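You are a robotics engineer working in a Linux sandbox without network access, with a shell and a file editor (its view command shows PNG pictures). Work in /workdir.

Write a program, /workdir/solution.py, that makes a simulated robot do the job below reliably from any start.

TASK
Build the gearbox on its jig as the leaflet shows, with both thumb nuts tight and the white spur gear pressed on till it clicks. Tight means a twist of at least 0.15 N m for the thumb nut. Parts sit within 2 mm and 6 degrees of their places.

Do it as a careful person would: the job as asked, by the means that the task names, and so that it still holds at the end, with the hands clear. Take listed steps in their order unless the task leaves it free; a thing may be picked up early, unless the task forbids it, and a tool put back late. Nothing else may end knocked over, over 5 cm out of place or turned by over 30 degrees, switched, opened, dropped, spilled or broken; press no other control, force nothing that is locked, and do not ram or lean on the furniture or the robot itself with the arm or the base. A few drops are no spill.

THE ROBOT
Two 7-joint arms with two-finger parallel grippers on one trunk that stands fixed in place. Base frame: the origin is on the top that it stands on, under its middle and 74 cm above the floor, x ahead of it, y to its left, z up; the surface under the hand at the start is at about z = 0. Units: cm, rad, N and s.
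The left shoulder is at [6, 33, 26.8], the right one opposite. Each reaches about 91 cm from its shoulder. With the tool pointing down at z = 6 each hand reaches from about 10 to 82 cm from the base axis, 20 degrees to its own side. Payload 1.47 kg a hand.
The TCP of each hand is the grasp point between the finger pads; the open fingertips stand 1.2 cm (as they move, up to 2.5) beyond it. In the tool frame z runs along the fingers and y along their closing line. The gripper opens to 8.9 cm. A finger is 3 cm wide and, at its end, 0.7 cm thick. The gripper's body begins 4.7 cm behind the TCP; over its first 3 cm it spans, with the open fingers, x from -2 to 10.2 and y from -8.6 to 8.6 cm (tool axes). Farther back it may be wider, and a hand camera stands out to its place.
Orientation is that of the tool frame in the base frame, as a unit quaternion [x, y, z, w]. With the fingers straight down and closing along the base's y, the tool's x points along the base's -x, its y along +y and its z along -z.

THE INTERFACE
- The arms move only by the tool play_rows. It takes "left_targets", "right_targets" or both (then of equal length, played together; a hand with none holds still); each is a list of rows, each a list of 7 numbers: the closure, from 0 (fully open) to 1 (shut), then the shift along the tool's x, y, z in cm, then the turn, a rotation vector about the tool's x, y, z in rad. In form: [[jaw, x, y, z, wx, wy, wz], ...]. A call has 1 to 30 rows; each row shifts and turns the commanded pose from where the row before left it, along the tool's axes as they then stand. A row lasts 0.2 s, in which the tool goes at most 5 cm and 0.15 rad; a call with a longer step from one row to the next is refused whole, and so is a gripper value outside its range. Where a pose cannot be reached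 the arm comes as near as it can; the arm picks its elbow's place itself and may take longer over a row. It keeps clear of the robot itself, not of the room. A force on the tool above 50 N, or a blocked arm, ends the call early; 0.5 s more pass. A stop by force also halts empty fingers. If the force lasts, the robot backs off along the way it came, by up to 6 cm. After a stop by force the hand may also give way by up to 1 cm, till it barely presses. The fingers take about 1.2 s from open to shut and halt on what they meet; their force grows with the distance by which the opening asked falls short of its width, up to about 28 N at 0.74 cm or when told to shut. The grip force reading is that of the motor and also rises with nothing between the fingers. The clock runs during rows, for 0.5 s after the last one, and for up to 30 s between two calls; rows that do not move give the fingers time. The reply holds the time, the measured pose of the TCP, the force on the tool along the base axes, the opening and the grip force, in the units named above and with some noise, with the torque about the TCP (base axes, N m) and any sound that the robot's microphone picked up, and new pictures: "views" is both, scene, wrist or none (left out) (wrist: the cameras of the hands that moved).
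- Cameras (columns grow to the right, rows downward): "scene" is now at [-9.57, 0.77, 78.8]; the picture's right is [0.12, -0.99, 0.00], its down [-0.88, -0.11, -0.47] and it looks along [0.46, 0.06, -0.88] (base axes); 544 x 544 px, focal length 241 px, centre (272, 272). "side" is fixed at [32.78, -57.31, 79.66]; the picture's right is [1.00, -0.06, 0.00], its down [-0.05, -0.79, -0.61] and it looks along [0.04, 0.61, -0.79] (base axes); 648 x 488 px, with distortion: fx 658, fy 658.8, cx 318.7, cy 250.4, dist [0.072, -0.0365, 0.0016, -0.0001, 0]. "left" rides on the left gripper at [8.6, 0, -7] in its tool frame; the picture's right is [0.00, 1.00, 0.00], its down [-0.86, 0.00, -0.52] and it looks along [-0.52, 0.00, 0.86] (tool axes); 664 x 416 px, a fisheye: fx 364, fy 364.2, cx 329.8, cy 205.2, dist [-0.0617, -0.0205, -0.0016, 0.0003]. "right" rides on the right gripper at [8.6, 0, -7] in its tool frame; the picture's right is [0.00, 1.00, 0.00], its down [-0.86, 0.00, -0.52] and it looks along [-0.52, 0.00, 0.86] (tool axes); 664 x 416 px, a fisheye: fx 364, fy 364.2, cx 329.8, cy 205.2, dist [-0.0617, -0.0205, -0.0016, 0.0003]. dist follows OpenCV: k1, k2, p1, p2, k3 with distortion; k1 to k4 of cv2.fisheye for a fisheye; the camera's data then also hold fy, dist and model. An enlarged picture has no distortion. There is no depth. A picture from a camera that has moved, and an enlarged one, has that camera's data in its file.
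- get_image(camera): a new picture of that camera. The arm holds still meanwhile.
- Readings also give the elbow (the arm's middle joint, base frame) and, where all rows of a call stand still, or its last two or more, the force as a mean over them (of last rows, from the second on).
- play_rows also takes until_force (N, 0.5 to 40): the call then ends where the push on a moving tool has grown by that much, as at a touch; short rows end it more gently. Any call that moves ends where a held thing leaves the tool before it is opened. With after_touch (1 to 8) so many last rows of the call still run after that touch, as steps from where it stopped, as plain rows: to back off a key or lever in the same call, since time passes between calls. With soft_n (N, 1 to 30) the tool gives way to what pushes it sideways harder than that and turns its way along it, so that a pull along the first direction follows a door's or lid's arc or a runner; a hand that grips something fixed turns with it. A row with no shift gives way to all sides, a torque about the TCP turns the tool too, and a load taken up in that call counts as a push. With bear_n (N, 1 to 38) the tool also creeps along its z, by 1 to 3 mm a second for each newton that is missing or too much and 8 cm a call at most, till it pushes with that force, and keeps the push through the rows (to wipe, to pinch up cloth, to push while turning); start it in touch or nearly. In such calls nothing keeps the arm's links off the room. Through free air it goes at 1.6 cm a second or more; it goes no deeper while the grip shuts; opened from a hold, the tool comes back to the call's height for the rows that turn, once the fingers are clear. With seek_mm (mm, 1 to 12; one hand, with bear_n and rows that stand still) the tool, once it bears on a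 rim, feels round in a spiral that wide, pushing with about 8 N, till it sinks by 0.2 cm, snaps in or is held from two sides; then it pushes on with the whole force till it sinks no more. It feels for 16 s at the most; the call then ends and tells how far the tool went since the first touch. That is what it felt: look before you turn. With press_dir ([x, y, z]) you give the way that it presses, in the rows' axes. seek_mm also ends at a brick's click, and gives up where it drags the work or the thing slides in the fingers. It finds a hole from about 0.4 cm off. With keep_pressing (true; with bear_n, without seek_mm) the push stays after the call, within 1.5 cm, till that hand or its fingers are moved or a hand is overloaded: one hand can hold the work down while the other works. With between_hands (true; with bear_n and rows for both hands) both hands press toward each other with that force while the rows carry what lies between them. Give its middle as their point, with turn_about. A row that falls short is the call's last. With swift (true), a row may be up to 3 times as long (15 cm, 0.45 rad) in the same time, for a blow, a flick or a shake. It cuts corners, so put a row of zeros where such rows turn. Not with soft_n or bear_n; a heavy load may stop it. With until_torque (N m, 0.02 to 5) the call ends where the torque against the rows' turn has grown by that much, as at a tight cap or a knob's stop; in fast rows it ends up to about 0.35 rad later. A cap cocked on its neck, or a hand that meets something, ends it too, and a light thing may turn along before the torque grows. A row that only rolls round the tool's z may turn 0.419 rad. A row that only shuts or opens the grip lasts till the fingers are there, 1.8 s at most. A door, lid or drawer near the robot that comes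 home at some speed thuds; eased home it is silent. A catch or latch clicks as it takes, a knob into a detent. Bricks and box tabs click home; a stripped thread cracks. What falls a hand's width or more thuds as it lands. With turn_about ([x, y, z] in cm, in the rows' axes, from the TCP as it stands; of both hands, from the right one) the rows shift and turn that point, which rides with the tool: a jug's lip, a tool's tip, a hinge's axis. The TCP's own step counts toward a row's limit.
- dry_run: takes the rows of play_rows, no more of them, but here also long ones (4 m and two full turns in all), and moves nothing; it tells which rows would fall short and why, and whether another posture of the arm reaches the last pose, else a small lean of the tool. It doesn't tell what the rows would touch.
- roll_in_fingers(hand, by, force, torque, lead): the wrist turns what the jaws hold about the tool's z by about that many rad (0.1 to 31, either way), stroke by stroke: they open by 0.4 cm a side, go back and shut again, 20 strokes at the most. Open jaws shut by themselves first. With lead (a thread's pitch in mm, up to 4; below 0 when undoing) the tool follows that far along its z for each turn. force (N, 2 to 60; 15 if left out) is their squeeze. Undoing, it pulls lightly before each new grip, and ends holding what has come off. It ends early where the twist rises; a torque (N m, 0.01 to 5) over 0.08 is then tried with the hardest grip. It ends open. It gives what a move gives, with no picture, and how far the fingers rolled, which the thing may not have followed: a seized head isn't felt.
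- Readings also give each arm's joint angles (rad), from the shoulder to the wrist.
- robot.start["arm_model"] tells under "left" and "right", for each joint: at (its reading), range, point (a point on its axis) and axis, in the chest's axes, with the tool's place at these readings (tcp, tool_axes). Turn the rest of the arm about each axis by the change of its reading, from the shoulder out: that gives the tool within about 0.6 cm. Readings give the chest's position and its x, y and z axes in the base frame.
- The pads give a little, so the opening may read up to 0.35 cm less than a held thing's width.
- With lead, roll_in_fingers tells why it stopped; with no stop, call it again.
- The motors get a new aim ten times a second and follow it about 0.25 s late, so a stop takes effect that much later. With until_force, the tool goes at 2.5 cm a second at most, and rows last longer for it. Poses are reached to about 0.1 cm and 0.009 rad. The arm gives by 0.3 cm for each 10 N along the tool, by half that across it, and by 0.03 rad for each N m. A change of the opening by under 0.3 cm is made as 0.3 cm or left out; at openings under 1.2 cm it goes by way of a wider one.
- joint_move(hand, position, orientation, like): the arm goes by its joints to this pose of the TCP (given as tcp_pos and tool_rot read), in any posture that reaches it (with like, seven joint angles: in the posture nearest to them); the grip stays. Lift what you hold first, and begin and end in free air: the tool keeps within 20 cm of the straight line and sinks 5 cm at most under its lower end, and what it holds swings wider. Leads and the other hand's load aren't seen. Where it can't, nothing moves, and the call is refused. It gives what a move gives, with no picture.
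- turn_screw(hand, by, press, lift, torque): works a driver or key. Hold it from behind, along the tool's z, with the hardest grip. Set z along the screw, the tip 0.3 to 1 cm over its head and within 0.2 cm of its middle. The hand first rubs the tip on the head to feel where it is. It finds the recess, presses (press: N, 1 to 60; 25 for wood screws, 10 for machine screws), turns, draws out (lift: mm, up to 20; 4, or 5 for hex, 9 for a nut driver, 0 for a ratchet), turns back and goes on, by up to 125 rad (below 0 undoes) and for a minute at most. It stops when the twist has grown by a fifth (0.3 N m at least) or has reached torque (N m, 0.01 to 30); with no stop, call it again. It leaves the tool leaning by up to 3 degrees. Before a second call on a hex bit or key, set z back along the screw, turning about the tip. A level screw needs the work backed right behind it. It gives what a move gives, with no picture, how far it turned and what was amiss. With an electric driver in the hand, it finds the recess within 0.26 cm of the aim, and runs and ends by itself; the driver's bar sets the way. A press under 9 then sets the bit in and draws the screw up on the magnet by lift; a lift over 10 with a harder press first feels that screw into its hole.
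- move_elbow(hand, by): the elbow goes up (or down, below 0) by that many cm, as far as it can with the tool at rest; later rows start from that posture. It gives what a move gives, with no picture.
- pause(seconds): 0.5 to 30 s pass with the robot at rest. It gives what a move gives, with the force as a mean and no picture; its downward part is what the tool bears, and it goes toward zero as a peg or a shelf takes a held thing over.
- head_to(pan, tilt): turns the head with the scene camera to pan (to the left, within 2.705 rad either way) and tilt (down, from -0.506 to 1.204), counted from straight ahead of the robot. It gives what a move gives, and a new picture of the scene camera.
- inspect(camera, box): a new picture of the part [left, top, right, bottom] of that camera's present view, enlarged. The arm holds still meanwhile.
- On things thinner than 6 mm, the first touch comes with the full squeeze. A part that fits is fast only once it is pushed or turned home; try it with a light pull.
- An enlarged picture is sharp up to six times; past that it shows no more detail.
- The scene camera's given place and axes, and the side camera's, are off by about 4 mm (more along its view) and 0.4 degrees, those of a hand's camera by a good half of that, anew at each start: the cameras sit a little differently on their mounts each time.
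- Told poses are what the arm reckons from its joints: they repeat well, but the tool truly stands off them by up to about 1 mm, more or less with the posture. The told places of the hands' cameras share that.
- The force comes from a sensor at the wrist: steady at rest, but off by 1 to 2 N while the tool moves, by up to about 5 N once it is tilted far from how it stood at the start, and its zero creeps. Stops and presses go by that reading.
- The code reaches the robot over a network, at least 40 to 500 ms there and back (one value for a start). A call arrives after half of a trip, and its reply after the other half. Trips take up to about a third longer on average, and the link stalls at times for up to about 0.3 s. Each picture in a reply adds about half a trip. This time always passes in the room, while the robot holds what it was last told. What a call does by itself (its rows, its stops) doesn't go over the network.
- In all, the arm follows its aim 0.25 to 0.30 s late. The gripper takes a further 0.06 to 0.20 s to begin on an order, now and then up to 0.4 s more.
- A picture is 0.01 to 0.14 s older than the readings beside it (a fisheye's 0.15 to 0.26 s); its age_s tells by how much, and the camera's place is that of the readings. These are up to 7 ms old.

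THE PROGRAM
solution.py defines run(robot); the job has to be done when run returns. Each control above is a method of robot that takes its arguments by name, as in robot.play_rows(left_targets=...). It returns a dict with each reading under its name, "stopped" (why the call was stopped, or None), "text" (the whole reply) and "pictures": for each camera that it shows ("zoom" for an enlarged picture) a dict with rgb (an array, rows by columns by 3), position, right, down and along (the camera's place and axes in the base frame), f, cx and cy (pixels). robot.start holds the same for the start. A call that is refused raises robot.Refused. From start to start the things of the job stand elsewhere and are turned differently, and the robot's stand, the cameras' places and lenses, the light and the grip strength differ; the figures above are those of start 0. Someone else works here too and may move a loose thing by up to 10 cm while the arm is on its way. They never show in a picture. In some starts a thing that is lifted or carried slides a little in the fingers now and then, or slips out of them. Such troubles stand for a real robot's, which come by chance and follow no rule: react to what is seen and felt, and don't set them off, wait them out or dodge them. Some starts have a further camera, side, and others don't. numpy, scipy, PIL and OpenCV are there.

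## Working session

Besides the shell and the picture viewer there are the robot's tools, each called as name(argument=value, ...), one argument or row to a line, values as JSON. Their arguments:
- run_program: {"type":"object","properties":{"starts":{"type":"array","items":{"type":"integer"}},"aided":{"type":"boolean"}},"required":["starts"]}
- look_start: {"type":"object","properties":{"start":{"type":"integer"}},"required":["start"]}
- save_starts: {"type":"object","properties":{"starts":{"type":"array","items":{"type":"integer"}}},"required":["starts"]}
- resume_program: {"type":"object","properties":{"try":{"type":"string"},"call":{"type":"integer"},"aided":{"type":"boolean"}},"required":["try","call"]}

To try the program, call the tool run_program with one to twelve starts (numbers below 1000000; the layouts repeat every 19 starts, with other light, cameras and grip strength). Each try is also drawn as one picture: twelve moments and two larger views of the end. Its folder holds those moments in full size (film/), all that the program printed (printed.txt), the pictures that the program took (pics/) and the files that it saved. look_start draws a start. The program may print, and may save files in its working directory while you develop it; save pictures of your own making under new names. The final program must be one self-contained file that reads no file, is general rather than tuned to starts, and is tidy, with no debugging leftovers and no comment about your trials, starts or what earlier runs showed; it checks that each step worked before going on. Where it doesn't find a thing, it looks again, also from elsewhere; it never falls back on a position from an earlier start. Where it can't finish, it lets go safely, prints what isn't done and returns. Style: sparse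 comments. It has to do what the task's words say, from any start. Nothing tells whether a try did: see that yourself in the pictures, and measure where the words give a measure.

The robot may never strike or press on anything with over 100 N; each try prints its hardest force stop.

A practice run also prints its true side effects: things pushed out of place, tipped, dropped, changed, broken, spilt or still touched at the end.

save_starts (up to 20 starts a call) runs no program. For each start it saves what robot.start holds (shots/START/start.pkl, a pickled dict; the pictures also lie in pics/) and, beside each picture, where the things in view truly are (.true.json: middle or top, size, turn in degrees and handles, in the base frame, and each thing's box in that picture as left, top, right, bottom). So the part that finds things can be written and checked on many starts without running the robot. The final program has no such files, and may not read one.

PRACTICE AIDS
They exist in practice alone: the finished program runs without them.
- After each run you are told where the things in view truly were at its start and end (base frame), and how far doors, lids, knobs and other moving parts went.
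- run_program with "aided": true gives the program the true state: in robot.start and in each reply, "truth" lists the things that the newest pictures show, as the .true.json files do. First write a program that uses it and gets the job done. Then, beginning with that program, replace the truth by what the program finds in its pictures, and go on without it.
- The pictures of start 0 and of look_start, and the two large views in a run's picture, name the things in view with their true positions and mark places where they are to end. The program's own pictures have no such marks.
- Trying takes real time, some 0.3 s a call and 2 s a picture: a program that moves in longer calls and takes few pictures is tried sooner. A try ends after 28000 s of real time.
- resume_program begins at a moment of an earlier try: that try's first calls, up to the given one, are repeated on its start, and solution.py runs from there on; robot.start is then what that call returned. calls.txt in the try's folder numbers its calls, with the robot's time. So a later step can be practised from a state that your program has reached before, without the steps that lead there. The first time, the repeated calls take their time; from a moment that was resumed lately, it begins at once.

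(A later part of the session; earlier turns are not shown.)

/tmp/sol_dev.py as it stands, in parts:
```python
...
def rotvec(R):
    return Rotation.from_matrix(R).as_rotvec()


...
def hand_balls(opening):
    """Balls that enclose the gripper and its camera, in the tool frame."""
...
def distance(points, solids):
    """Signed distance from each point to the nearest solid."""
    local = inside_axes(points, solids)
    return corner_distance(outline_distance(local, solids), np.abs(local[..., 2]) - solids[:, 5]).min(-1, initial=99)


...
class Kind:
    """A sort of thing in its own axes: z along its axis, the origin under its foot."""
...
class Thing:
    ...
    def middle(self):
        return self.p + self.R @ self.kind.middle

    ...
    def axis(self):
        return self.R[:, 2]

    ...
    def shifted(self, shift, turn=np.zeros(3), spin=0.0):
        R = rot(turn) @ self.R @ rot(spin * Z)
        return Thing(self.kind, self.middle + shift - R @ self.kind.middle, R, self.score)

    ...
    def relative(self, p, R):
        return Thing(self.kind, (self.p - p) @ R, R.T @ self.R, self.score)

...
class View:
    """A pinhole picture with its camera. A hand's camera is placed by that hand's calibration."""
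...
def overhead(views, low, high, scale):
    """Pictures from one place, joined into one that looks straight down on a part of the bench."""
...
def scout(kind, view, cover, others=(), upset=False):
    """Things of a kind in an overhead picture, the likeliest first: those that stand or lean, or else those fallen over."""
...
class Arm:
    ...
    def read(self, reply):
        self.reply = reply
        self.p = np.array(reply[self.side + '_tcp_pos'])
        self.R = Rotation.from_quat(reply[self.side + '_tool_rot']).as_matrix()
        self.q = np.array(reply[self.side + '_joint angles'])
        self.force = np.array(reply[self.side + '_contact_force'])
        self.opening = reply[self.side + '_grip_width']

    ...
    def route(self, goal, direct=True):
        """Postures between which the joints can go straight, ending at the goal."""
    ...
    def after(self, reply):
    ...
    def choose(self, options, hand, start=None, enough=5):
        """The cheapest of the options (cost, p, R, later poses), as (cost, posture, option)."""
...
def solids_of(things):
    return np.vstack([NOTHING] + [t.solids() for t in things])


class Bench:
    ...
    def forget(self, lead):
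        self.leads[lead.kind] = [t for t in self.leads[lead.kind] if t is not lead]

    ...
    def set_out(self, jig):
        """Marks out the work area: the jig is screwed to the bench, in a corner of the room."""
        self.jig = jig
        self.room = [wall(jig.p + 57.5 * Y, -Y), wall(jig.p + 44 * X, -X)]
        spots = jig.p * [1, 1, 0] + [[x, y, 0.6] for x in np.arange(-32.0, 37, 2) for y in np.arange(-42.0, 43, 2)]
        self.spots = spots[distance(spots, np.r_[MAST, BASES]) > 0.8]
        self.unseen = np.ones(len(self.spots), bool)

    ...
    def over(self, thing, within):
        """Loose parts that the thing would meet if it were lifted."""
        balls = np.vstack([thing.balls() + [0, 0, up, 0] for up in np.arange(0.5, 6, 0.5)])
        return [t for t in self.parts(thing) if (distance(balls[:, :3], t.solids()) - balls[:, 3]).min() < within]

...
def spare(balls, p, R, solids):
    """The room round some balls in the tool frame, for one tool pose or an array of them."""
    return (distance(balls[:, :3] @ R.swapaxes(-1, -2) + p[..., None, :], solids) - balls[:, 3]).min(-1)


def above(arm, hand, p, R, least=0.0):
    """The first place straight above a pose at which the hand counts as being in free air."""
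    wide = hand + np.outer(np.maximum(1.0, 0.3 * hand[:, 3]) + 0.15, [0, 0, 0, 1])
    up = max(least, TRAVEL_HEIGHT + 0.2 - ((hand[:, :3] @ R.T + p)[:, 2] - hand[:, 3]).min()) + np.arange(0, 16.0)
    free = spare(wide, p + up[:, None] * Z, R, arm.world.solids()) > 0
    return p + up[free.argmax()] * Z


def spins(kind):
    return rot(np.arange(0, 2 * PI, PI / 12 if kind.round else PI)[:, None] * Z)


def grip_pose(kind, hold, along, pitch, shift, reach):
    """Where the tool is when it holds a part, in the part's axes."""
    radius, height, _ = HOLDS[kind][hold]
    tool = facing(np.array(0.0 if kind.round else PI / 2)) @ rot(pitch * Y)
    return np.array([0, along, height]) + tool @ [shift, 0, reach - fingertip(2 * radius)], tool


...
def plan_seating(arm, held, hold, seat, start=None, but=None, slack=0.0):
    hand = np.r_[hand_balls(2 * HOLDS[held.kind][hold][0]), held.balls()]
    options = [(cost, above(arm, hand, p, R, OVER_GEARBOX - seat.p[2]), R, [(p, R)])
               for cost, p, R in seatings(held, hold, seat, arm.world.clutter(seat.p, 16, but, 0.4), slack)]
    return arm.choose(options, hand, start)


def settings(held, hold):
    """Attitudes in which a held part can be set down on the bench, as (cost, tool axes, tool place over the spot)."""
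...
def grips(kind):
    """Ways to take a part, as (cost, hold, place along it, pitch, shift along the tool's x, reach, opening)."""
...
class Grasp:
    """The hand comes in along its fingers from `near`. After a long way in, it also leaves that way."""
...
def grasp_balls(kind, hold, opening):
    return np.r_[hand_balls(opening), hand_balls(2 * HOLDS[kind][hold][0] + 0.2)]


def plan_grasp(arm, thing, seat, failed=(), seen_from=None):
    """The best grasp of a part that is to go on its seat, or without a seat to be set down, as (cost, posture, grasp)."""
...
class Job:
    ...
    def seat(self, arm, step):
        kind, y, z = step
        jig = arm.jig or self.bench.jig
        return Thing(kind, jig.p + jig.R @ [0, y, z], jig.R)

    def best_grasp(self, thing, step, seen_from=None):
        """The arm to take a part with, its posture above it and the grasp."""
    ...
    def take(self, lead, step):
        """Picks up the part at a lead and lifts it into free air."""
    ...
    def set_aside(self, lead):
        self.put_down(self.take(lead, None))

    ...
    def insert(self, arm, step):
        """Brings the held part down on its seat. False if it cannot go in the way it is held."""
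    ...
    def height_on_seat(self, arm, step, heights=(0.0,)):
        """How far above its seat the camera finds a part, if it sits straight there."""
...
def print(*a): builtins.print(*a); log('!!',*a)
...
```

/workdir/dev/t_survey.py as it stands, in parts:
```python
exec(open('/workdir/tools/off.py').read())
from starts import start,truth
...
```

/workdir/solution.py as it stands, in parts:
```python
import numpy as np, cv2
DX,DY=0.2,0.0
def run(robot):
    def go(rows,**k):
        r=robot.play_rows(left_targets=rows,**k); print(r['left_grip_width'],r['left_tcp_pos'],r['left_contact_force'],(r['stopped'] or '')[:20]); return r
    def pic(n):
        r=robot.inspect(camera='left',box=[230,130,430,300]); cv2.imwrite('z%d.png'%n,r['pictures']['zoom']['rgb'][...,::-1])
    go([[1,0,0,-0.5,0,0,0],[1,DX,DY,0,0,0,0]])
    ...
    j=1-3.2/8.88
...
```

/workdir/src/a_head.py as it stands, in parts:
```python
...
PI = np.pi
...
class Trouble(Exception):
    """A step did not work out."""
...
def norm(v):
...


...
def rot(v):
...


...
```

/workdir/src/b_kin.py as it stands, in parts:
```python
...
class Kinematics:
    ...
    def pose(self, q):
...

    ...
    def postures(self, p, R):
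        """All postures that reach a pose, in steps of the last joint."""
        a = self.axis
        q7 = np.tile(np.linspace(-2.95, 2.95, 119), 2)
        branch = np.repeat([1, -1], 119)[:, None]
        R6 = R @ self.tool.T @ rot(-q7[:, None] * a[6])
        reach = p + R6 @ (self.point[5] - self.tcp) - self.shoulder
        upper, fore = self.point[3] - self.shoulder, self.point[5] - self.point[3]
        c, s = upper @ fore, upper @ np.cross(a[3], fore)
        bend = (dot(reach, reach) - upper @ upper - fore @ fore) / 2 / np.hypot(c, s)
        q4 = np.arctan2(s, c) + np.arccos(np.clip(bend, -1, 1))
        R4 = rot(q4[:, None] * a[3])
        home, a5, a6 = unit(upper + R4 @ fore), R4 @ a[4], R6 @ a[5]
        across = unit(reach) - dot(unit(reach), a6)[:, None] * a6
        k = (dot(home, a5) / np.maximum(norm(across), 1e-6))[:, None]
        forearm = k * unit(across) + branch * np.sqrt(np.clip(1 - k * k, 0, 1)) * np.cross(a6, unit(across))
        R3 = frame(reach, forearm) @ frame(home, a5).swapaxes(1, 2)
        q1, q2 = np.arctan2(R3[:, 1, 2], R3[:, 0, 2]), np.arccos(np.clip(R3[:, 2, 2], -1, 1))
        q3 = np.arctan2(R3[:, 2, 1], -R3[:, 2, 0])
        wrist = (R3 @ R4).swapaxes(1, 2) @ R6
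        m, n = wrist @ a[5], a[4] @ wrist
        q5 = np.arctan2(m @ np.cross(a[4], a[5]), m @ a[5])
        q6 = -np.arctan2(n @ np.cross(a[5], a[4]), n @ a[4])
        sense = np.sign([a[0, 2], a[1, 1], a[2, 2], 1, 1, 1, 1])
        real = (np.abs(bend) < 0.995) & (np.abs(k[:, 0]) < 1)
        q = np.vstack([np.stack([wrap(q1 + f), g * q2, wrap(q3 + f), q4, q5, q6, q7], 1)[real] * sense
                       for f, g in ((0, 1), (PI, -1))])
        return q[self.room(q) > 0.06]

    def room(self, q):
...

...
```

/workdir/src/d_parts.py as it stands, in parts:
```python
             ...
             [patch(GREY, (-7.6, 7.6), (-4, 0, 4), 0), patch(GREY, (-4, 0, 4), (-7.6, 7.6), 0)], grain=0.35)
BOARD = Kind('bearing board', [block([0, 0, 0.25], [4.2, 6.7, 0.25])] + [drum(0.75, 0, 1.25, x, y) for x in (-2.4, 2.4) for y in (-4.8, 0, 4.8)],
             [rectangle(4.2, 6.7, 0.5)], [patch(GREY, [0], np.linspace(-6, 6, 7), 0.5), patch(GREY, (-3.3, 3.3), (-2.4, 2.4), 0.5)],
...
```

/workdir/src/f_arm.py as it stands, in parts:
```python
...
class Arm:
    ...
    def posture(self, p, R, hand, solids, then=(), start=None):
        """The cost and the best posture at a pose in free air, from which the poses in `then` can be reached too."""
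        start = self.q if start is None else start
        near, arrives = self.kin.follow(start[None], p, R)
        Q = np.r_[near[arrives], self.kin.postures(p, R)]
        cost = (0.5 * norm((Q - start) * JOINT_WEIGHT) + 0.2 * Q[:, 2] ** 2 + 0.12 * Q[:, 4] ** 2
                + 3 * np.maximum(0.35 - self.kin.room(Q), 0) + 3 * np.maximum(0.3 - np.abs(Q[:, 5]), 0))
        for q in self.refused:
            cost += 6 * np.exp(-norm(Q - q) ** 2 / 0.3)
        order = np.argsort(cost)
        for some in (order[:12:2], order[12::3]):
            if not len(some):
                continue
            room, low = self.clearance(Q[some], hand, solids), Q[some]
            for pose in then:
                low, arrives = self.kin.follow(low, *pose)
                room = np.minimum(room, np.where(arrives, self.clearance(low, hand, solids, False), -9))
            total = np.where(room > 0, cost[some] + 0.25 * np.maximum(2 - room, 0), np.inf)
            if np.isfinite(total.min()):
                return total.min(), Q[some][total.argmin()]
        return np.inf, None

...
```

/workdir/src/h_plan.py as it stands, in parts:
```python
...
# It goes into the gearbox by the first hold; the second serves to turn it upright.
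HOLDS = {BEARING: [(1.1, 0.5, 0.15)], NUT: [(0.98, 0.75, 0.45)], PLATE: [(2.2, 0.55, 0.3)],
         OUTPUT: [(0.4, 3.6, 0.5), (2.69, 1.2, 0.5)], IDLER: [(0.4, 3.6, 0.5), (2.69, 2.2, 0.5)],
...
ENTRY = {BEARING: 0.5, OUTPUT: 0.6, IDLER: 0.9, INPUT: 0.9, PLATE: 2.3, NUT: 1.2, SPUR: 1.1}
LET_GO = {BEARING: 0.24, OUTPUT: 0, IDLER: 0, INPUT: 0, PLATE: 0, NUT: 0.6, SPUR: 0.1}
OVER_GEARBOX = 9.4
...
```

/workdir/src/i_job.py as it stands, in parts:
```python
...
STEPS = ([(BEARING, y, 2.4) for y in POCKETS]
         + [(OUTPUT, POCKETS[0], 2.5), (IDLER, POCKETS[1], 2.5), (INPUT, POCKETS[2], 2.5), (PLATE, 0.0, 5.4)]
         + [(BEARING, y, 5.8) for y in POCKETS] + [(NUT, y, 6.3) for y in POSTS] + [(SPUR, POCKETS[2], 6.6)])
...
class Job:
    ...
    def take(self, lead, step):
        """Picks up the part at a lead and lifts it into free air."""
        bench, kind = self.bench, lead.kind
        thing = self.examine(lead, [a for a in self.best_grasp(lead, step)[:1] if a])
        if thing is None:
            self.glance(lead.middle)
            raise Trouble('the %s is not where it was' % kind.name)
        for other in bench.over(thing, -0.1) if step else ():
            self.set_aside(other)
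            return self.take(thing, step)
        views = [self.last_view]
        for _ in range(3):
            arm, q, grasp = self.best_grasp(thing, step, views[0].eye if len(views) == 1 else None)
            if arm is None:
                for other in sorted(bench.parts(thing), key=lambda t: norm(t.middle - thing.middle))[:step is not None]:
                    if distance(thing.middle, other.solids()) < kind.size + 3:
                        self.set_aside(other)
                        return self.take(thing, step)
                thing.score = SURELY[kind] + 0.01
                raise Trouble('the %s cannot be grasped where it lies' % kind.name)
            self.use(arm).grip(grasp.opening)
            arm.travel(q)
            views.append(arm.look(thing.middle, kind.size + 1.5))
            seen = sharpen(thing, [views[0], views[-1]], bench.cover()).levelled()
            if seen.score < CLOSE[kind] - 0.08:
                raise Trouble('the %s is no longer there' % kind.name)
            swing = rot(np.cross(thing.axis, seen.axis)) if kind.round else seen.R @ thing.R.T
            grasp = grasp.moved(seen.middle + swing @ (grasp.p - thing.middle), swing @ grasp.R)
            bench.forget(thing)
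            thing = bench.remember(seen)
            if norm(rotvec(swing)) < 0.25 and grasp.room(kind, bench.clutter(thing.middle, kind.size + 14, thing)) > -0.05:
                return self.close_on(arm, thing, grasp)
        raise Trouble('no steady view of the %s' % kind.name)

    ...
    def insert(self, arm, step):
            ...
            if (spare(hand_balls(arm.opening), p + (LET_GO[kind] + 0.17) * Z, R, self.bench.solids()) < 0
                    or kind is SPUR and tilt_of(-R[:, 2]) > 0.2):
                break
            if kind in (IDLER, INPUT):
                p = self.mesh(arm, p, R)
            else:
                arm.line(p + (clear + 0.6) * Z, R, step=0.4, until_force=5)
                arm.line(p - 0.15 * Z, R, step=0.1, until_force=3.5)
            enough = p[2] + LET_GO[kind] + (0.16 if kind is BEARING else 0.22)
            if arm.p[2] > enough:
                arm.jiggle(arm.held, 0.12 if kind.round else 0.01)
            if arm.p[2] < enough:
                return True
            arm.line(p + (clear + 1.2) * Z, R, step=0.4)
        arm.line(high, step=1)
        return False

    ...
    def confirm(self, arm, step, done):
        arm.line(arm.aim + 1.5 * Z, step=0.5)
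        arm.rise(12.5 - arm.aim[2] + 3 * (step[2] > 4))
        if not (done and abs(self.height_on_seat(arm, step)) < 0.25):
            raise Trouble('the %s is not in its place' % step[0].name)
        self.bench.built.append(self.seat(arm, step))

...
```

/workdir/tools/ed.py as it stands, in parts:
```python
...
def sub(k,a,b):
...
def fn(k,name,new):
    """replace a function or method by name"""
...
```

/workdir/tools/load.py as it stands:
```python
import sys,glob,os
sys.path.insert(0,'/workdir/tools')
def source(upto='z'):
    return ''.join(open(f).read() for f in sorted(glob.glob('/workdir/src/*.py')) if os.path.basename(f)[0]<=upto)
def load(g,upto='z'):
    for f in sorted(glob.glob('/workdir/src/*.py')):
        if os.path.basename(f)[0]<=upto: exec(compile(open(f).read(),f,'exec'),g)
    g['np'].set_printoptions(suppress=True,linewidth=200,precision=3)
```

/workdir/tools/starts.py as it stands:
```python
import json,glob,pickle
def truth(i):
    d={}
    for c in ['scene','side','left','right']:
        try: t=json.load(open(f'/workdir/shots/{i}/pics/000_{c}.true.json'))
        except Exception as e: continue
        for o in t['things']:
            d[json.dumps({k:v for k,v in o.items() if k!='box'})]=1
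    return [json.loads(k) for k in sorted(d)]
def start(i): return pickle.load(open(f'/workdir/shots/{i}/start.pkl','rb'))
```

```bash
cd /workdir && cat > /tmp/edit2.py <<'EOF'
import sys; sys.path.insert(0,'/workdir/tools')
from ed import *
sub('h',"BEARING: [(1.1, 0.5, 0.15)]","BEARING: [(1.1, 0.5, 0.32)]")
sub('h',"LET_GO = {BEARING: 0.24,","LET_GO = {BEARING: 0.4,")
sub('i',"enough = p[2] + LET_GO[kind] + (0.16 if kind is BEARING else 0.22)","enough = p[2] + LET_GO[kind] + 0.22")
sub('i',"""            if seen.score < CLOSE[kind] - 0.08:
                raise Trouble('the %s is no longer there' % kind.name)
""","""            if seen.score < CLOSE[kind] - 0.08:
                raise Trouble('the %s is no longer there' % kind.name)
            for level in (0, BOARD_SHOULDERS) if kind is BEARING and abs(seen.axis[2]) > 0.999 else ():
                ray, off = seen.middle - views[-1].eye, level + kind.middle[2] - seen.middle[2]
                seen = seen.shifted(0.6 * off * ray / ray[2] * (abs(off) < 0.3))
""")
sub('d',"BOARD = Kind(","BOARD_SHOULDERS = 1.32\nBOARD = Kind(")
sub('i',"""        for other in bench.over(thing, -0.1) if step else ():
            self.set_aside(other)
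            return self.take(thing, step)""","""        for other in bench.over(thing, -0.1) if step else ():
            if other.middle[2] > thing.middle[2]:
                self.set_aside(other)
                return self.take(thing, step)""")
sub('i',"abs(self.height_on_seat(arm, step)) < 0.25","self.height_on_seat(arm, step) < 0.25")
sub('b',"""        return q[self.room(q) > 0.06]""","""        return q[(self.room(q) > 0.06) & (q[:, 5] > 0.15)]""")
sub('b','"""All postures that reach a pose, in steps of the last joint."""','"""All postures that reach a pose with the wrist bent the usual way, in steps of the last joint."""')
sub('f',"Q = np.r_[near[arrives], self.kin.postures(p, R)]","Q = np.r_[near[arrives & (near[:, 5] > 0.15)], self.kin.postures(p, R)]")
sub('f',"3 * np.maximum(0.3 - np.abs(Q[:, 5]), 0))","3 * np.maximum(0.35 - Q[:, 5], 0))")
EOF
python3 /tmp/edit2.py
cat > /tmp/e.py <<'EOF'
def run(robot):
    np.set_printoptions(suppress=True,precision=2)
    kin=Kinematics(M,np.array(robot.start['chest position']))
    q=np.array(robot.start['left_joint angles']); goal=np.array([0.9,-0.17,0.07,2.44,-0.32,1.16,2.45]); print(q)
    def jm(g):
        p,R=kin.pose(g)
        try:
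            r=robot.joint_move(hand='left',position=p.tolist(),like=g.tolist(),orientation=Rotation.from_matrix(R).as_quat().tolist())
            print('ok',p,np.array(r['left_joint angles']),r['time']); return True
        except robot.Refused as e: print('REF',p,g,e)
    if not jm(goal):
        for g in np.linspace(q,goal,7)[1:]: jm(g)
        for g in (q,(q+goal)/2,q): jm(g)
EOF
(cat src/a_head.py src/b_kin.py; python3 -c "
import sys; sys.path.insert(0,'tools')
from starts import *
print('M=',repr(start(0)['arm_model']['left']))"; cat /tmp/e.py) > solution.py; python3 -c "exec(open('solution.py').read())"
```

```text
(no output)
```

resume_program(
  try="021_start0",
  call=180,
)

```text
start 0: the program ran to its end; ended at 384 s after 10 calls; force stops 0; side effects: gb input is still touched; picture: runs/025_start0/film.png
truly, at the start (base frame, cm): gearbox bearing middle [19.7, 23.8, 1.7], turned -77.0 degrees; gearbox bearing middle [24.4, 24.9, 1.7], turned -77.0 degrees; gearbox bearing middle [29.0, 26.0, 1.7], turned -77.0 degrees; gearbox bearing middle [20.8, 19.1, 1.7], turned -77.0 degrees; gearbox bearing middle [25.5, 20.2, 1.7], turned -77.0 degrees; gearbox bearing middle [30.2, 21.3, 1.7], turned -77.0 degrees; output gear middle [20.3, 3.3, 2.1], turned -2.0 degrees; idler gear middle [37.2, -3.7, 2.1], turned 74.0 degrees; input gear middle [37.4, 17.9, 2.6], turned -68.0 degrees; top plate middle [44.8, 1.7, 0.5], turned -106.0 degrees; thumb nut middle [44.9, 17.2, 0.6], turned -42.0 degrees; thumb nut middle [41.0, -20.5, 0.6], turned -2.0 degrees; spur gear middle [39.1, -19.0, 2.0], turned 19.0 degrees; gear block middle [30.8, -17.2, 0.6], turned -104.0 degrees; bearing board middle [24.9, 22.5, 0.8], turned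 -77.0 degrees; gearbox leaflet middle [62.4, 14.7, 13.3], turned -88.0 degrees
truly, at the end (base frame, cm): gearbox bearing middle [19.7, 23.8, 1.7], turned -77.0 degrees; gearbox bearing middle [24.4, 24.9, 1.7], turned -77.0 degrees; gearbox bearing middle [29.0, 26.0, 1.7], turned -77.0 degrees; gearbox bearing middle [29.5, 9.6, 2.8], turned -125.0 degrees; gearbox bearing middle [29.5, 2.4, 2.8], turned -110.0 degrees; gearbox bearing middle [29.5, 6.0, 2.8], turned -99.0 degrees; output gear middle [29.5, 2.4, 4.6], turned -5.0 degrees; idler gear middle [29.5, 6.0, 4.6], turned 87.0 degrees; input gear middle [29.7, 13.9, 10.8], turned 129.0 degrees; top plate middle [44.8, 1.7, 0.5], turned -106.0 degrees; thumb nut middle [44.9, 17.2, 0.6], turned -42.0 degrees; thumb nut middle [41.0, -20.5, 0.6], turned -2.0 degrees; spur gear middle [39.1, -19.0, 2.0], turned 19.0 degrees; bearing board middle [24.9, 22.5, 0.8], turned -77.0 degrees; gear block middle [30.8, -17.2, 0.6], turned -104.0 degrees; gearbox leaflet middle [62.4, 14.7, 13.3], turned -88.0 degrees
[ 0.96 -0.13  0.41  2.75 -1.04  1.06 -2.2 ]
REF [29.5   9.9  15.45] [ 0.9  -0.17  0.07  2.44 -0.32  1.16  2.45] it found no way there; nothing moved
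ok [27.85 10.86 11.18] [ 0.89 -0.14  0.41  2.7  -0.92  1.07 -1.43] 371.6
ok [28.29 11.17 11.84] [ 0.9  -0.14  0.34  2.65 -0.8   1.09 -0.65] 373.4
ok [28.61 11.25 12.54] [ 0.91 -0.15  0.27  2.6  -0.68  1.11  0.12] 375.1
ok [28.87 11.06 13.35] [ 0.82 -0.16  0.28  2.54 -0.54  1.12  0.88] 376.9
ok [29.14 10.61 14.3 ] [ 0.82 -0.17  0.22  2.49 -0.43  1.14  1.66] 378.6
ok [29.5   9.9  15.45] [ 0.82 -0.17  0.15  2.44 -0.3   1.15  2.44] 380.4
REF [27.22 10.35 10.51] [ 0.96 -0.13  0.41  2.75 -1.04  1.06 -2.2 ] it found no way there; nothing moved
ok [28.61 11.25 12.54] [ 0.91 -0.15  0.27  2.6  -0.68  1.11  0.12] 384.1
REF [27.22 10.35 10.51] [ 0.96 -0.13  0.41  2.75 -1.04  1.06 -2.2 ] it found no way there; nothing moved
```

```bash
cd /workdir && cat > /tmp/edit3.py <<'EOF'
import sys; sys.path.insert(0,'/workdir/tools')
from ed import *
fn('f','hop','''
    def hop(self, goal, splits=4):
        """Goes straight by the joints, in shorter moves where a long one won't do. False if the arm does not get there."""
        p, R = self.kin.pose(goal)
        way = self.kin.pose(np.linspace(self.q, goal, 9))[0]
        if (norm(way - np.linspace(way[0], way[-1], 9)).max() < 10 and way[:, 2].min() > min(way[0, 2], p[2]) - 3
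                and self.q[1] - goal[1] < 0.35):
            with suppress(self.robot.Refused):
                reply = self.robot.joint_move(hand=self.side, position=p.tolist(), like=goal.tolist(),
                                              orientation=Rotation.from_matrix(R).as_quat().tolist())
                self.aim, self.aim_R = p, R
                self.after(reply)
                if reply['stopped']:
                    raise Trouble('the %s arm was stopped: %s' % (self.side, reply['stopped']))
                return np.abs(self.q - goal).max() < 0.5
        return splits > 0 and self.hop((self.q + goal) / 2, splits - 1) and self.hop(goal, splits - 1)
''')
fn('f','travel','''
    def travel(self, goal):
        if not any(all(self.hop(q) for q in self.route(goal, direct)) for direct in (True, False, False)):
            self.refused.append(goal)
            raise Trouble('the %s arm refuses a posture' % self.side)
''')
EOF
python3 /tmp/edit3.py; sed -n 1,12p src/a_head.py
cat > tools/plan.py <<'EOF'
import sys,os,time,pickle; sys.path.insert(0,'/workdir/tools')
from load import load; load(globals())
from starts import truth,start
NAMES={'gearbox bearing':BEARING,'output gear':OUTPUT,'idler gear':IDLER,'input gear':INPUT,'top plate':PLATE,'thumb nut':NUT,'spur gear':SPUR,'gear block':BLOCK,'bearing board':BOARD}
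class R_:
    Refused=KeyError
def setup(i):
    r=R_(); r.start=start(i); job=Job(r); b=job.bench
    J=pickle.load(open('/workdir/dev/jigs.pkl','rb'))
    b.set_out(Thing(JIG,[*J[i%19],0])); b.unseen[:]=False
    b.leaflets=[Thing(LEAFLET,b.jig.p+[21,y,0]) for y in (0,-64)]
    for a in job.arms:
        a.q=a.parked.copy(); a.p,a.R=a.kin.pose(a.q); a.stowed=True; a.jig=b.jig
    for o in truth(i):
        k=NAMES.get(o['name'])
        if k and norm(np.array(o['centre'])-b.jig.p)<50:
            R=rot((np.radians(o['yaw'])+PI/2)*Z); t=Thing(k,np.array(o['centre'])-R@k.middle,R,2.0); t.tilt=o['tilt']
            if k in (BLOCK,BOARD): t.p[2]=0
            t.p[2]=max(t.p[2],0)
            if all(norm(t.middle-u.middle)>0.5 for u in b.leads[k]): b.leads[k].append(t)
    job.arm=job.arms[0]
    return job
EOF
python3 - <<'EOF'
import sys; sys.path.insert(0,'/workdir/tools')
exec(open('/workdir/tools/plan.py').read())
J={}
for i in range(19):
    s=start(i); v=View(s['pictures']['scene'])
    f=scout(JIG,overhead([v],[0,-70],[75,70],4),MAST)[0]
    f=f.shifted(f.p[2]/(f.middle-v.eye)[2]*(v.eye-f.middle))
    J[i]=(round((f.p[0]-19.5)/5)*5+19.5,round((f.p[1]-1)/5)*5+1)
    T=[o for o in truth(i) if o['name'] in NAMES]; C=np.array([o['centre'] for o in T])
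    print(i,np.round(f.p[:2],1),'%.2f'%f.score,J[i],len(T),'minx %.0f'%C[:,0].min(),'rel',np.round(C[:,:2].min(0)-J[i]),np.round(C[:,:2].max(0)-J[i]),[(o['name'][:9],o['centre'][:2]) for o in T if distance(np.array(o['centre']),np.r_[MAST,BASES])<6])
pickle.dump(J,open('/workdir/dev/jigs.pkl','wb'))
EOF
```

```text
"""Builds the gearbox on its jig. Lengths are in cm, angles in rad."""
import cv2
import numpy as np
from scipy import ndimage
from scipy.spatial.transform import Rotation

PI = np.pi
X, Y, Z = np.eye(3)


class Trouble(Exception):
    """A step did not work out."""
0 [30.1  6.7] 1.07 (29.5, 6) 15 minx 20 rel [-10. -26.] [15. 20.] []
1 [24.4 31.1] 0.57 (24.5, 31) 13 minx 8 rel [-17. -20.] [25. 27.] [('thumb nut', [15.1, 30.6])]
2 [39.5 34.6] 0.44 (39.5, 36) 13 minx 10 rel [-30. -22.] [ 8. 24.] [('thumb nut', [17.2, 36.3])]
3 [19.5  1.1] 0.97 (19.5, 1) 15 minx 12 rel [ -8. -20.] [14. 29.] []
4 [24.7  1.4] 0.98 (24.5, 1) 15 minx 8 rel [-17. -20.] [14. 21.] [('gearbox b', [10.1, 22.4])]
5 [29.2 -3.8] 1.17 (29.5, -4) 15 minx 19 rel [-10. -20.] [16. 28.] []
6 [29.7  6.1] 1.05 (29.5, 6) 14 minx 13 rel [-17. -29.] [16. 13.] []
7 [29.5  5.6] 1.08 (29.5, 6) 15 minx 7 rel [-22. -28.] [16. 23.] [('input gea', [7.2, -6.9])]
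8 [29.9 -4.8] 1.03 (29.5, -4) 15 minx 11 rel [-18. -27.] [16. 35.] []
9 [24.9  1.8] 0.98 (24.5, 1) 15 minx 10 rel [-14. -28.] [17. 30.] [('thumb nut', [17.9, 30.9])]
10 [24.1  1.5] 1.04 (24.5, 1) 15 minx 4 rel [-21. -20.] [19. 22.] []
11 [24.7 -9. ] 0.80 (24.5, -9) 15 minx 21 rel [ -3. -29.] [17. 29.] []
12 [29.5 -4.4] 1.11 (29.5, -4) 14 minx 17 rel [-12. -29.] [18. 29.] []
13 [29.6 -4.3] 1.11 (29.5, -4) 15 minx 22 rel [ -7. -20.] [16. 25.] []
14 [29.7 -3.6] 1.13 (29.5, -4) 14 minx 9 rel [-20. -29.] [16. 32.] []
15 [29.6  6.1] 1.05 (29.5, 6) 15 minx 9 rel [-21. -24.] [17. 27.] []
16 [19.6  0.8] 0.91 (19.5, 1) 13 minx 4 rel [-15. -29.] [16. 24.] [('input gea', [7.5, 4.1]), ('output ge', [6.3, -21.1])]
17 [28.8 -3.1] 1.06 (29.5, -4) 15 minx 12 rel [-17. -27.] [17. 30.] [('thumb nut', [12.2, 25.9])]
18 [29.3  5.1] 1.01 (29.5, 6) 15 minx 13 rel [-17. -29.] [16. 27.] [('thumb nut', [16.7, 28.5])]
```

```bash
cd /workdir && python3 - <<'EOF'
import pickle,sys
J=pickle.load(open('dev/jigs.pkl','rb')); J[2]=(29.5,36); pickle.dump(J,open('dev/jigs.pkl','wb'))
sys.path.insert(0,'tools')
from ed import *
sub('a',"import cv2\n","from contextlib import suppress\n\nimport cv2\n")
EOF
cat > dev/t_plan.py <<'EOF'
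exec(open('/workdir/tools/plan.py').read())
for i in map(int,sys.argv[1:]):
    job=setup(i); b=job.bench; s='L%d '%i; t0=time.time()
    for step in STEPS:
        k=step[0]
        if not b.leads[k]: s+=k.name[:3]+':none '
        else:
            t=min(b.leads[k],key=lambda t:norm(t.p-b.jig.p))
            arm,q,g=job.best_grasp(t,step)
            if arm is None: s+='%s:INF%s '%(k.name[:3],np.round(t.middle))
            else:
                c=plan_grasp(arm,t,job.seat(arm,step))[0]; job.arm=arm
                c2=plan_seating(arm,t.relative(g.p,g.R),0,job.seat(arm,step),q,t)[0] if g.direct else -1
                s+='%s:%s%s '%(k.name[:3],arm.side[0],'' if c<3 and 0<c2<3.5 else '(%.1f,%.1f)'%(c,c2))
            b.forget(t)
        b.built.append(job.seat(job.arm,step))
    print(s,'%.0fs'%(time.time()-t0),flush=True)
EOF
export OMP_NUM_THREADS=1; (python3 dev/t_plan.py 1 2 3 4 7 8 > /tmp/a.txt 2>&1 & python3 dev/t_plan.py 9 10 14 15 16 17 18 > /tmp/b.txt 2>&1; wait); cat /tmp/a.txt /tmp/b.txt
```

```text
Still running in the background as job /tmp/bash_jobs.1000/fba9af93c744 (pid 6259).
```

```bash
cat /tmp/a.txt /tmp/b.txt
```

```text
L1 bea:l bea:l bea:l out:l idl:r inp:INF[49. 11.  3.] top:l bea:l bea:l bea:l thu:INF[15. 31.  1.] thu:l spu:l  114s
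L2 bea:l bea:l bea:l out:l idl:l inp:l top:l bea:l bea:l bea:l thu:l(3.3,0.8) thu:l spu:l(3.4,0.8)  125s
L3 bea:r bea:r bea:r out:r idl:r inp:r top:r bea:r(4.6,-1.0) bea:r bea:r thu:r thu:r spu:r(3.3,1.4)  122s
L4 bea:r bea:r bea:r out:l idl:l inp:l top:l bea:r bea:l bea:l(5.5,-1.0) thu:l thu:l spu:l  135s
L9 bea:l bea:r bea:r out:r idl:l inp:l top:l bea:l bea:l bea:r thu:r thu:r spu:r  97s
L10 bea:l bea:l bea:l out:l idl:l inp:r top:r bea:l bea:l bea:l thu:l thu:l spu:l  78s
L14 bea:l bea:r bea:r out:r idl:r inp:l top:l bea:r bea:r bea:r thu:r thu:l spu:l(4.8,-1.0)  102s
L15 bea:l bea:l bea:l out:l idl:l inp:l top:l bea:l bea:l bea:l thu:l thu:l spu:r  110s
L16 bea:r bea:r bea:r out:r idl:r inp:r top:r bea:l bea:l bea:r thu:r thu:r spu:r  112s
L17 bea:l bea:l bea:l out:l idl:l inp:r top:r bea:r bea:l bea:l thu:r thu:r(8.7,-1.0) spu:r(5.5,-1.0)  82s
```

```bash
cd /workdir && cat > /tmp/d.py <<'EOF'
exec(open('/workdir/tools/plan.py').read())
job=setup(1); b=job.bench
nut=min(b.leads[NUT],key=lambda t:t.p[0])
for nb in (0,11):
  b.built=[job.seat(job.arm,s) for s in STEPS[:nb]]
  if nb:
    for k in (BEARING,OUTPUT,IDLER,INPUT,PLATE): b.leads[k]=[]
  kind=NUT; thing=nut
  clutter=b.clutter(thing.middle,17,thing); upright=thing.R@spins(kind)
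  nk=clutter[[not any(np.allclose(c,k) for k in KEEP_OUT) for c in clutter]]
  print('built',nb)
  for cost,hold,along,pitch,shift,reach,opening in sorted(grips(kind)):
    if opening>2.8 or reach<0.4: continue
    tcp,tool=grip_pose(kind,hold,along,pitch,shift,reach); R,p=upright@tool,thing.p+upright@tcp
    balls=grasp_balls(kind,hold,opening); s=spare(balls,p,R,clutter); s2=spare(balls,p,R,nk)
    if R[0,2,2]>-0.35 or s2.max()<0: continue
    held=Thing(kind,np.zeros(3)).relative(tcp,tool); st=settings(held,hold)
    print('pitch %.2f shift %.1f best %.2f (no keepout %.2f) n %d own %.2f setting %s'%(pitch,shift,s.max(),s2.max(),(s>0.04).sum(),spare(balls,tcp,tool,kind.solids),st and st[0]),end=' ')
    for k in np.nonzero(s>0.04)[0]:
        g=[Grasp(hold,opening,0,p[k],R[k],bk) for bk in (2.5,6)]; r=[x.room(kind,clutter) for x in g]
        print('[k%d %.1f %.1f'%(k,*r),end='')
        if max(r)>0.04:
            x=g[int(r[0]<0.04)]
            for a in job.arms:
                hand=hand_balls(opening); high=above(a,hand,x.near,R[k]); print(' %.1f'%a.choose([(0,high,R[k],[(x.near,R[k]),(p[k],R[k])])],hand)[0],end='')
        print(']',end='')
    print()
EOF
OMP_NUM_THREADS=1 python3 /tmp/d.py | cut -c1-260;  cat /tmp/a.txt /tmp/b.txt | grep "L7\|L8\|L18"
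```

```text
built 0
pitch 0.00 shift 0.0 best -4.18 (no keepout 0.28) n 0 own 0.08 setting 0.0 
pitch -0.20 shift 0.0 best -2.63 (no keepout 0.06) n 0 own 0.07 setting 0.13 
pitch 0.20 shift 0.0 best -2.80 (no keepout 0.06) n 0 own 0.07 setting 0.13 
pitch 0.00 shift -0.8 best -3.81 (no keepout 0.28) n 0 own 0.07 setting 0.0 
pitch 0.00 shift 0.8 best -3.66 (no keepout 0.28) n 0 own 0.07 setting 0.0 
pitch -0.20 shift -0.8 best -3.12 (no keepout 0.22) n 0 own 0.06 setting 0.0 
pitch 0.20 shift 0.8 best -3.12 (no keepout 0.22) n 0 own 0.06 setting 0.0 
pitch -0.40 shift -0.8 best -1.84 (no keepout 0.16) n 0 own 0.06 setting 0.0 
pitch 0.40 shift 0.8 best -2.38 (no keepout 0.16) n 0 own 0.06 setting 0.0 
pitch -0.60 shift -0.8 best -0.56 (no keepout 0.10) n 0 own 0.05 setting 0.0 
pitch 0.60 shift 0.8 best -1.59 (no keepout 0.10) n 0 own 0.05 setting 0.0 
pitch 0.80 shift 0.8 best -0.84 (no keepout 0.06) n 0 own 0.04 setting 0.13 
pitch 1.05 shift 0.8 best -0.29 (no keepout 0.02) n 0 own 0.04 setting 0.13 
built 11
pitch 0.00 shift 0.0 best -4.18 (no keepout 0.28) n 0 own 0.08 setting 0.0 
pitch -0.20 shift 0.0 best -2.63 (no keepout 0.06) n 0 own 0.07 setting 0.13 
pitch 0.20 shift 0.0 best -2.80 (no keepout 0.06) n 0 own 0.07 setting 0.13 
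pitch 0.00 shift -0.8 best -3.81 (no keepout 0.28) n 0 own 0.07 setting 0.0 
pitch 0.00 shift 0.8 best -3.66 (no keepout 0.28) n 0 own 0.07 setting 0.0 
pitch -0.20 shift -0.8 best -3.12 (no keepout 0.22) n 0 own 0.06 setting 0.0 
pitch 0.20 shift 0.8 best -3.12 (no keepout 0.22) n 0 own 0.06 setting 0.0 
pitch -0.40 shift -0.8 best -1.84 (no keepout 0.16) n 0 own 0.06 setting 0.0 
pitch 0.40 shift 0.8 best -2.38 (no keepout 0.16) n 0 own 0.06 setting 0.0 
pitch -0.60 shift -0.8 best -0.82 (no keepout 0.10) n 0 own 0.05 setting 0.0 
pitch 0.60 shift 0.8 best -1.59 (no keepout 0.10) n 0 own 0.05 setting 0.0 
pitch 0.80 shift 0.8 best -0.89 (no keepout 0.06) n 0 own 0.04 setting 0.13 
pitch 1.05 shift 0.8 best -0.84 (no keepout 0.02) n 0 own 0.04 setting 0.13 
L7 bea:l bea:l bea:l out:r idl:r inp:r top:r bea:r bea:r bea:l thu:l thu:l spu:l  111s
```

```bash
cd /workdir && cat > /tmp/e.py <<'EOF'
def run(robot):
    np.set_printoptions(suppress=True,precision=2)
    st=robot.start; 
    kin=Kinematics(M,np.array(st['chest position']))
    p0=np.array(st['left_tcp_pos']); R0=Rotation.from_quat(st['left_tool_rot']).as_matrix()
    jig=Thing(JIG,[24.5,31,0]); built=[Thing(k,jig.p+[0,y,z]) for k,y,z in STEPS[:11]]
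    solids=np.r_[BENCH,BASES,solids_of([jig]+built)]
    thing=Thing(NUT,[15.1,30.65,0]); upright=rot(np.arange(0,2*PI,PI/24)[:,None]*Z)
    out=[]
    for pitch in (-1.05,-0.9,-0.8,-0.7,-0.6,-0.5,-0.4,0.4,0.6,0.8,0.9,1.05):
        tcp,tool=grip_pose(NUT,0,0,pitch,0.8*np.sign(pitch),0.3); R,p=upright@tool,thing.p+upright@tcp
        balls=grasp_balls(NUT,0,2.66); s=spare(balls,p,R,solids); ko=spare(balls,p,R,KEEP_OUT); line=''
        for k in np.nonzero((s>0.03)&(ko>-2.2))[0]:
            rows=[]; at,ax=p0,R0
            for P,A in ((p[k]+[6,0,12],R[k]),(p[k]-3*R[k][:,2],R[k]),(p[k],R[k])):
                rows.append([0.7,*((P-at)@ax).tolist(),*rotvec(ax.T@A).tolist()]); at,ax=P,A
            t=robot.dry_run(left_targets=rows)['text']
            v='ok' if 'every row is in reach' in t else 'body' if 'body' in t else 'other'
            if v=='other' and not out: out.append(t)
            line+=' %d:%.1f/%.1f:%s'%(np.degrees(np.arctan2(-R[k][1,2],-R[k][0,2])),ko[k],Grasp(0,2.66,0,p[k],R[k],6).room(NUT,solids),v)
        print(pitch,line)
    print(out)
EOF
(cat src/[a-h]*.py; sed -n '/^STEPS/,/^NUT_T/p' src/i_job.py; python3 -c "
import sys; sys.path.insert(0,'tools')
from starts import *
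print('M=',repr(start(1)['arm_model']['left']))"; cat /tmp/e.py) > solution.py; python3 -c "exec(open('solution.py').read())"
```

```text
(no output)
```

resume_program(
  try="021_start1",
  call=476,
)

```text
start 1: the program ran to its end; ended at 1154 s after 25 calls; force stops 0; side effects: none; picture: runs/026_start1/film.png
truly, at the start (base frame, cm): gearbox bearing middle [22.3, 58.3, 1.7], turned -98.0 degrees; gearbox bearing middle [27.0, 57.7, 1.7], turned -98.0 degrees; gearbox bearing middle [31.8, 57.0, 1.7], turned -98.0 degrees; gearbox bearing middle [21.6, 53.5, 1.7], turned -98.0 degrees; gearbox bearing middle [26.4, 52.9, 1.7], turned -98.0 degrees; gearbox bearing middle [31.1, 52.3, 1.7], turned -98.0 degrees; output gear middle [34.9, 36.3, 2.1], turned -29.0 degrees; idler gear middle [12.0, 18.0, 1.8], turned 57.0 degrees; input gear middle [49.2, 11.4, 2.6], turned -5.0 degrees; top plate middle [7.6, 55.7, 0.5], turned -67.0 degrees; thumb nut middle [15.1, 30.6, 0.6], turned 32.0 degrees; thumb nut middle [37.7, 12.0, 0.6], turned -33.0 degrees; spur gear middle [32.8, 25.1, 0.8], turned -43.0 degrees; light bar middle [40.5, -10.0, 1.1], turned 0.0 degrees; sand board middle [24.0, -6.1, 1.7], turned 0.0 degrees; clamp nut middle [35.0, -13.0, 0.6], turned -90.0 degrees
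truly, at the end (base frame, cm): gearbox bearing middle [30.0, 58.9, 1.7], turned -97.0 degrees; gearbox bearing middle [24.5, 27.4, 2.8], turned -53.0 degrees; gearbox bearing middle [24.5, 31.0, 6.2], turned -157.0 degrees; output gear middle [24.5, 27.4, 4.6], turned -54.0 degrees; idler gear middle [24.5, 31.0, 4.6], turned 51.0 degrees; input gear middle [24.5, 34.6, 5.1], turned 1.0 degrees; top plate middle [24.5, 31.1, 5.9], turned 90.0 degrees; thumb nut middle [15.1, 30.6, 0.6], turned 32.0 degrees; thumb nut middle [24.5, 23.4, 6.9], turned -77.0 degrees; spur gear middle [32.8, 25.1, 0.8], turned -43.0 degrees; gear block middle [17.0, 7.2, 0.6], turned -127.0 degrees; bearing board middle [25.0, 57.1, 0.8], turned -97.0 degrees; gearbox leaflet middle [51.9, 38.6, 13.3], turned -95.0 degrees; sand board middle [24.0, -6.1, 1.7], turned 0.0 degrees; board rest middle [24.0, -9.0, 0.7], turned 0.0 degrees; sand board middle [24.0, -11.9, 1.7], turned 0.0 degrees
-1.05 
-0.9 
-0.8 
-0.7  -82:-1.6/0.2:body -75:-1.0/0.2:body -67:-0.8/0.2:body
-0.6  -82:-2.1/0.2:body -75:-1.5/0.2:body -67:-1.1/0.2:body -60:-0.8/0.2:body
-0.5  -75:-2.0/0.3:body -67:-1.4/0.3:body -60:-1.1/0.3:body
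-0.4  -67:-2.0/0.2:body -60:-1.8/0.2:body
0.4 
0.6  -82:-2.1/0.2:body -75:-1.5/0.2:body -67:-1.5/0.2:body -60:-1.5/0.2:body
0.8  -90:-1.8/0.2:body -82:-1.2/0.2:body -75:-0.8/0.2:body
0.9  -97:-2.1/0.1:body -90:-1.4/0.1:body -82:-0.9/0.1:body
1.05  -97:-1.6/0.1:body -90:-1.0/0.1:body -82:-0.6/0.1:body
[]
```

```bash
cd /workdir && cat /tmp/a.txt /tmp/b.txt | grep "L8\|L18"; cat > /tmp/d.py <<'EOF'
exec(open('/workdir/tools/plan.py').read())
jig=Thing(JIG,[24.5,31,0]); thing=Thing(NUT,[15.1,30.6,0]); az=np.arange(0,2*PI,PI/90); upright=rot(az[:,None]*Z)
for nb in (0,11):
  built=[Thing(k,jig.p+[0,y,z]) for k,y,z in STEPS[:nb]]
  solids=np.r_[BASES,solids_of([jig]+built)]
  print('built',nb)
  for pitch in (-1.0,-0.9,-0.8,-0.7,-0.6,0.6,0.8,0.9,1.05,1.15,1.25,1.35):
    best=(-9,)
    for shift in (0,0.4,0.8,1.1):
      for reach in (0.2,0.45):
        for opening in (2.4,2.66):
          for lift in (0,0.25):
            tcp,tool=grip_pose(NUT,0,0,pitch,shift*np.sign(pitch),reach); R,p=upright@tool,thing.p+upright@tcp+lift*Z
            balls=grasp_balls(NUT,0,opening)
            if spare(balls,p[0],R[0],BENCH)<0.04: continue
            a,b=spare(balls,p,R,solids),spare(balls,p,R,KEEP_OUT); s=np.minimum(a,b); k=s.argmax()
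            if s[k]>best[0]: best=(s[k],np.degrees(np.arctan2(-R[k][1,2],-R[k][0,2])),shift,reach,opening,lift,a[k],b[k])
    print(pitch,np.round(best,2))
EOF
OMP_NUM_THREADS=1 python3 /tmp/d.py
```

```text
L8 bea:l bea:l bea:l out:l idl:r inp:r top:r bea:r bea:l bea:l thu:l thu:l spu:l  106s
L18 bea:l bea:l bea:l out:l idl:l inp:l top:l bea:l bea:l bea:l thu:l thu:r spu:r  92s
built 0
-1.0 [-9]
-0.9 [-9]
-0.8 [ -0.71 -56.     1.1    0.2    2.4    0.25  -0.67  -0.71]
-0.7 [ -0.32 -52.     0.4    0.45   2.4    0.25  -0.28  -0.32]
-0.6 [ 0.01 -0.    0.    0.2   2.4   0.25  0.01  0.28]
0.6 [ -0.97 -36.     1.1    0.2    2.4    0.25   0.53  -0.97]
0.8 [ -0.38 -18.     1.1    0.2    2.4    0.25   0.44  -0.38]
0.9 [ -0.15 -10.     0.8    0.2    2.4    0.25  -0.15   0.05]
1.05 [ -0.15 -70.     0.4    0.2    2.4    0.25   0.12  -0.15]
1.15 [ -0.41 -68.     1.1    0.45   2.4    0.25  -0.27  -0.41]
1.25 [-9]
1.35 [-9]
built 11
-1.0 [-9]
-0.9 [-9]
-0.8 [ -0.71 -56.     1.1    0.2    2.4    0.25  -0.67  -0.71]
-0.7 [ -0.33 -60.     0.4    0.45   2.4    0.25  -0.19  -0.33]
-0.6 [ -0.21 -54.     0.     0.2    2.4    0.25  -0.18  -0.21]
0.6 [ -0.97 -36.     1.1    0.2    2.4    0.25  -0.39  -0.97]
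0.8 [ -0.57 -58.     0.8    0.2    2.4    0.25  -0.57  -0.57]
0.9 [ -0.44 -78.     0.4    0.2    2.4    0.25   0.02  -0.44]
1.05 [ -0.31 -78.     0.4    0.2    2.4    0.25  -0.31  -0.31]
1.15 [ -0.55 -78.     1.1    0.2    2.4    0.25  -0.35  -0.55]
1.25 [-9]
1.35 [-9]
```

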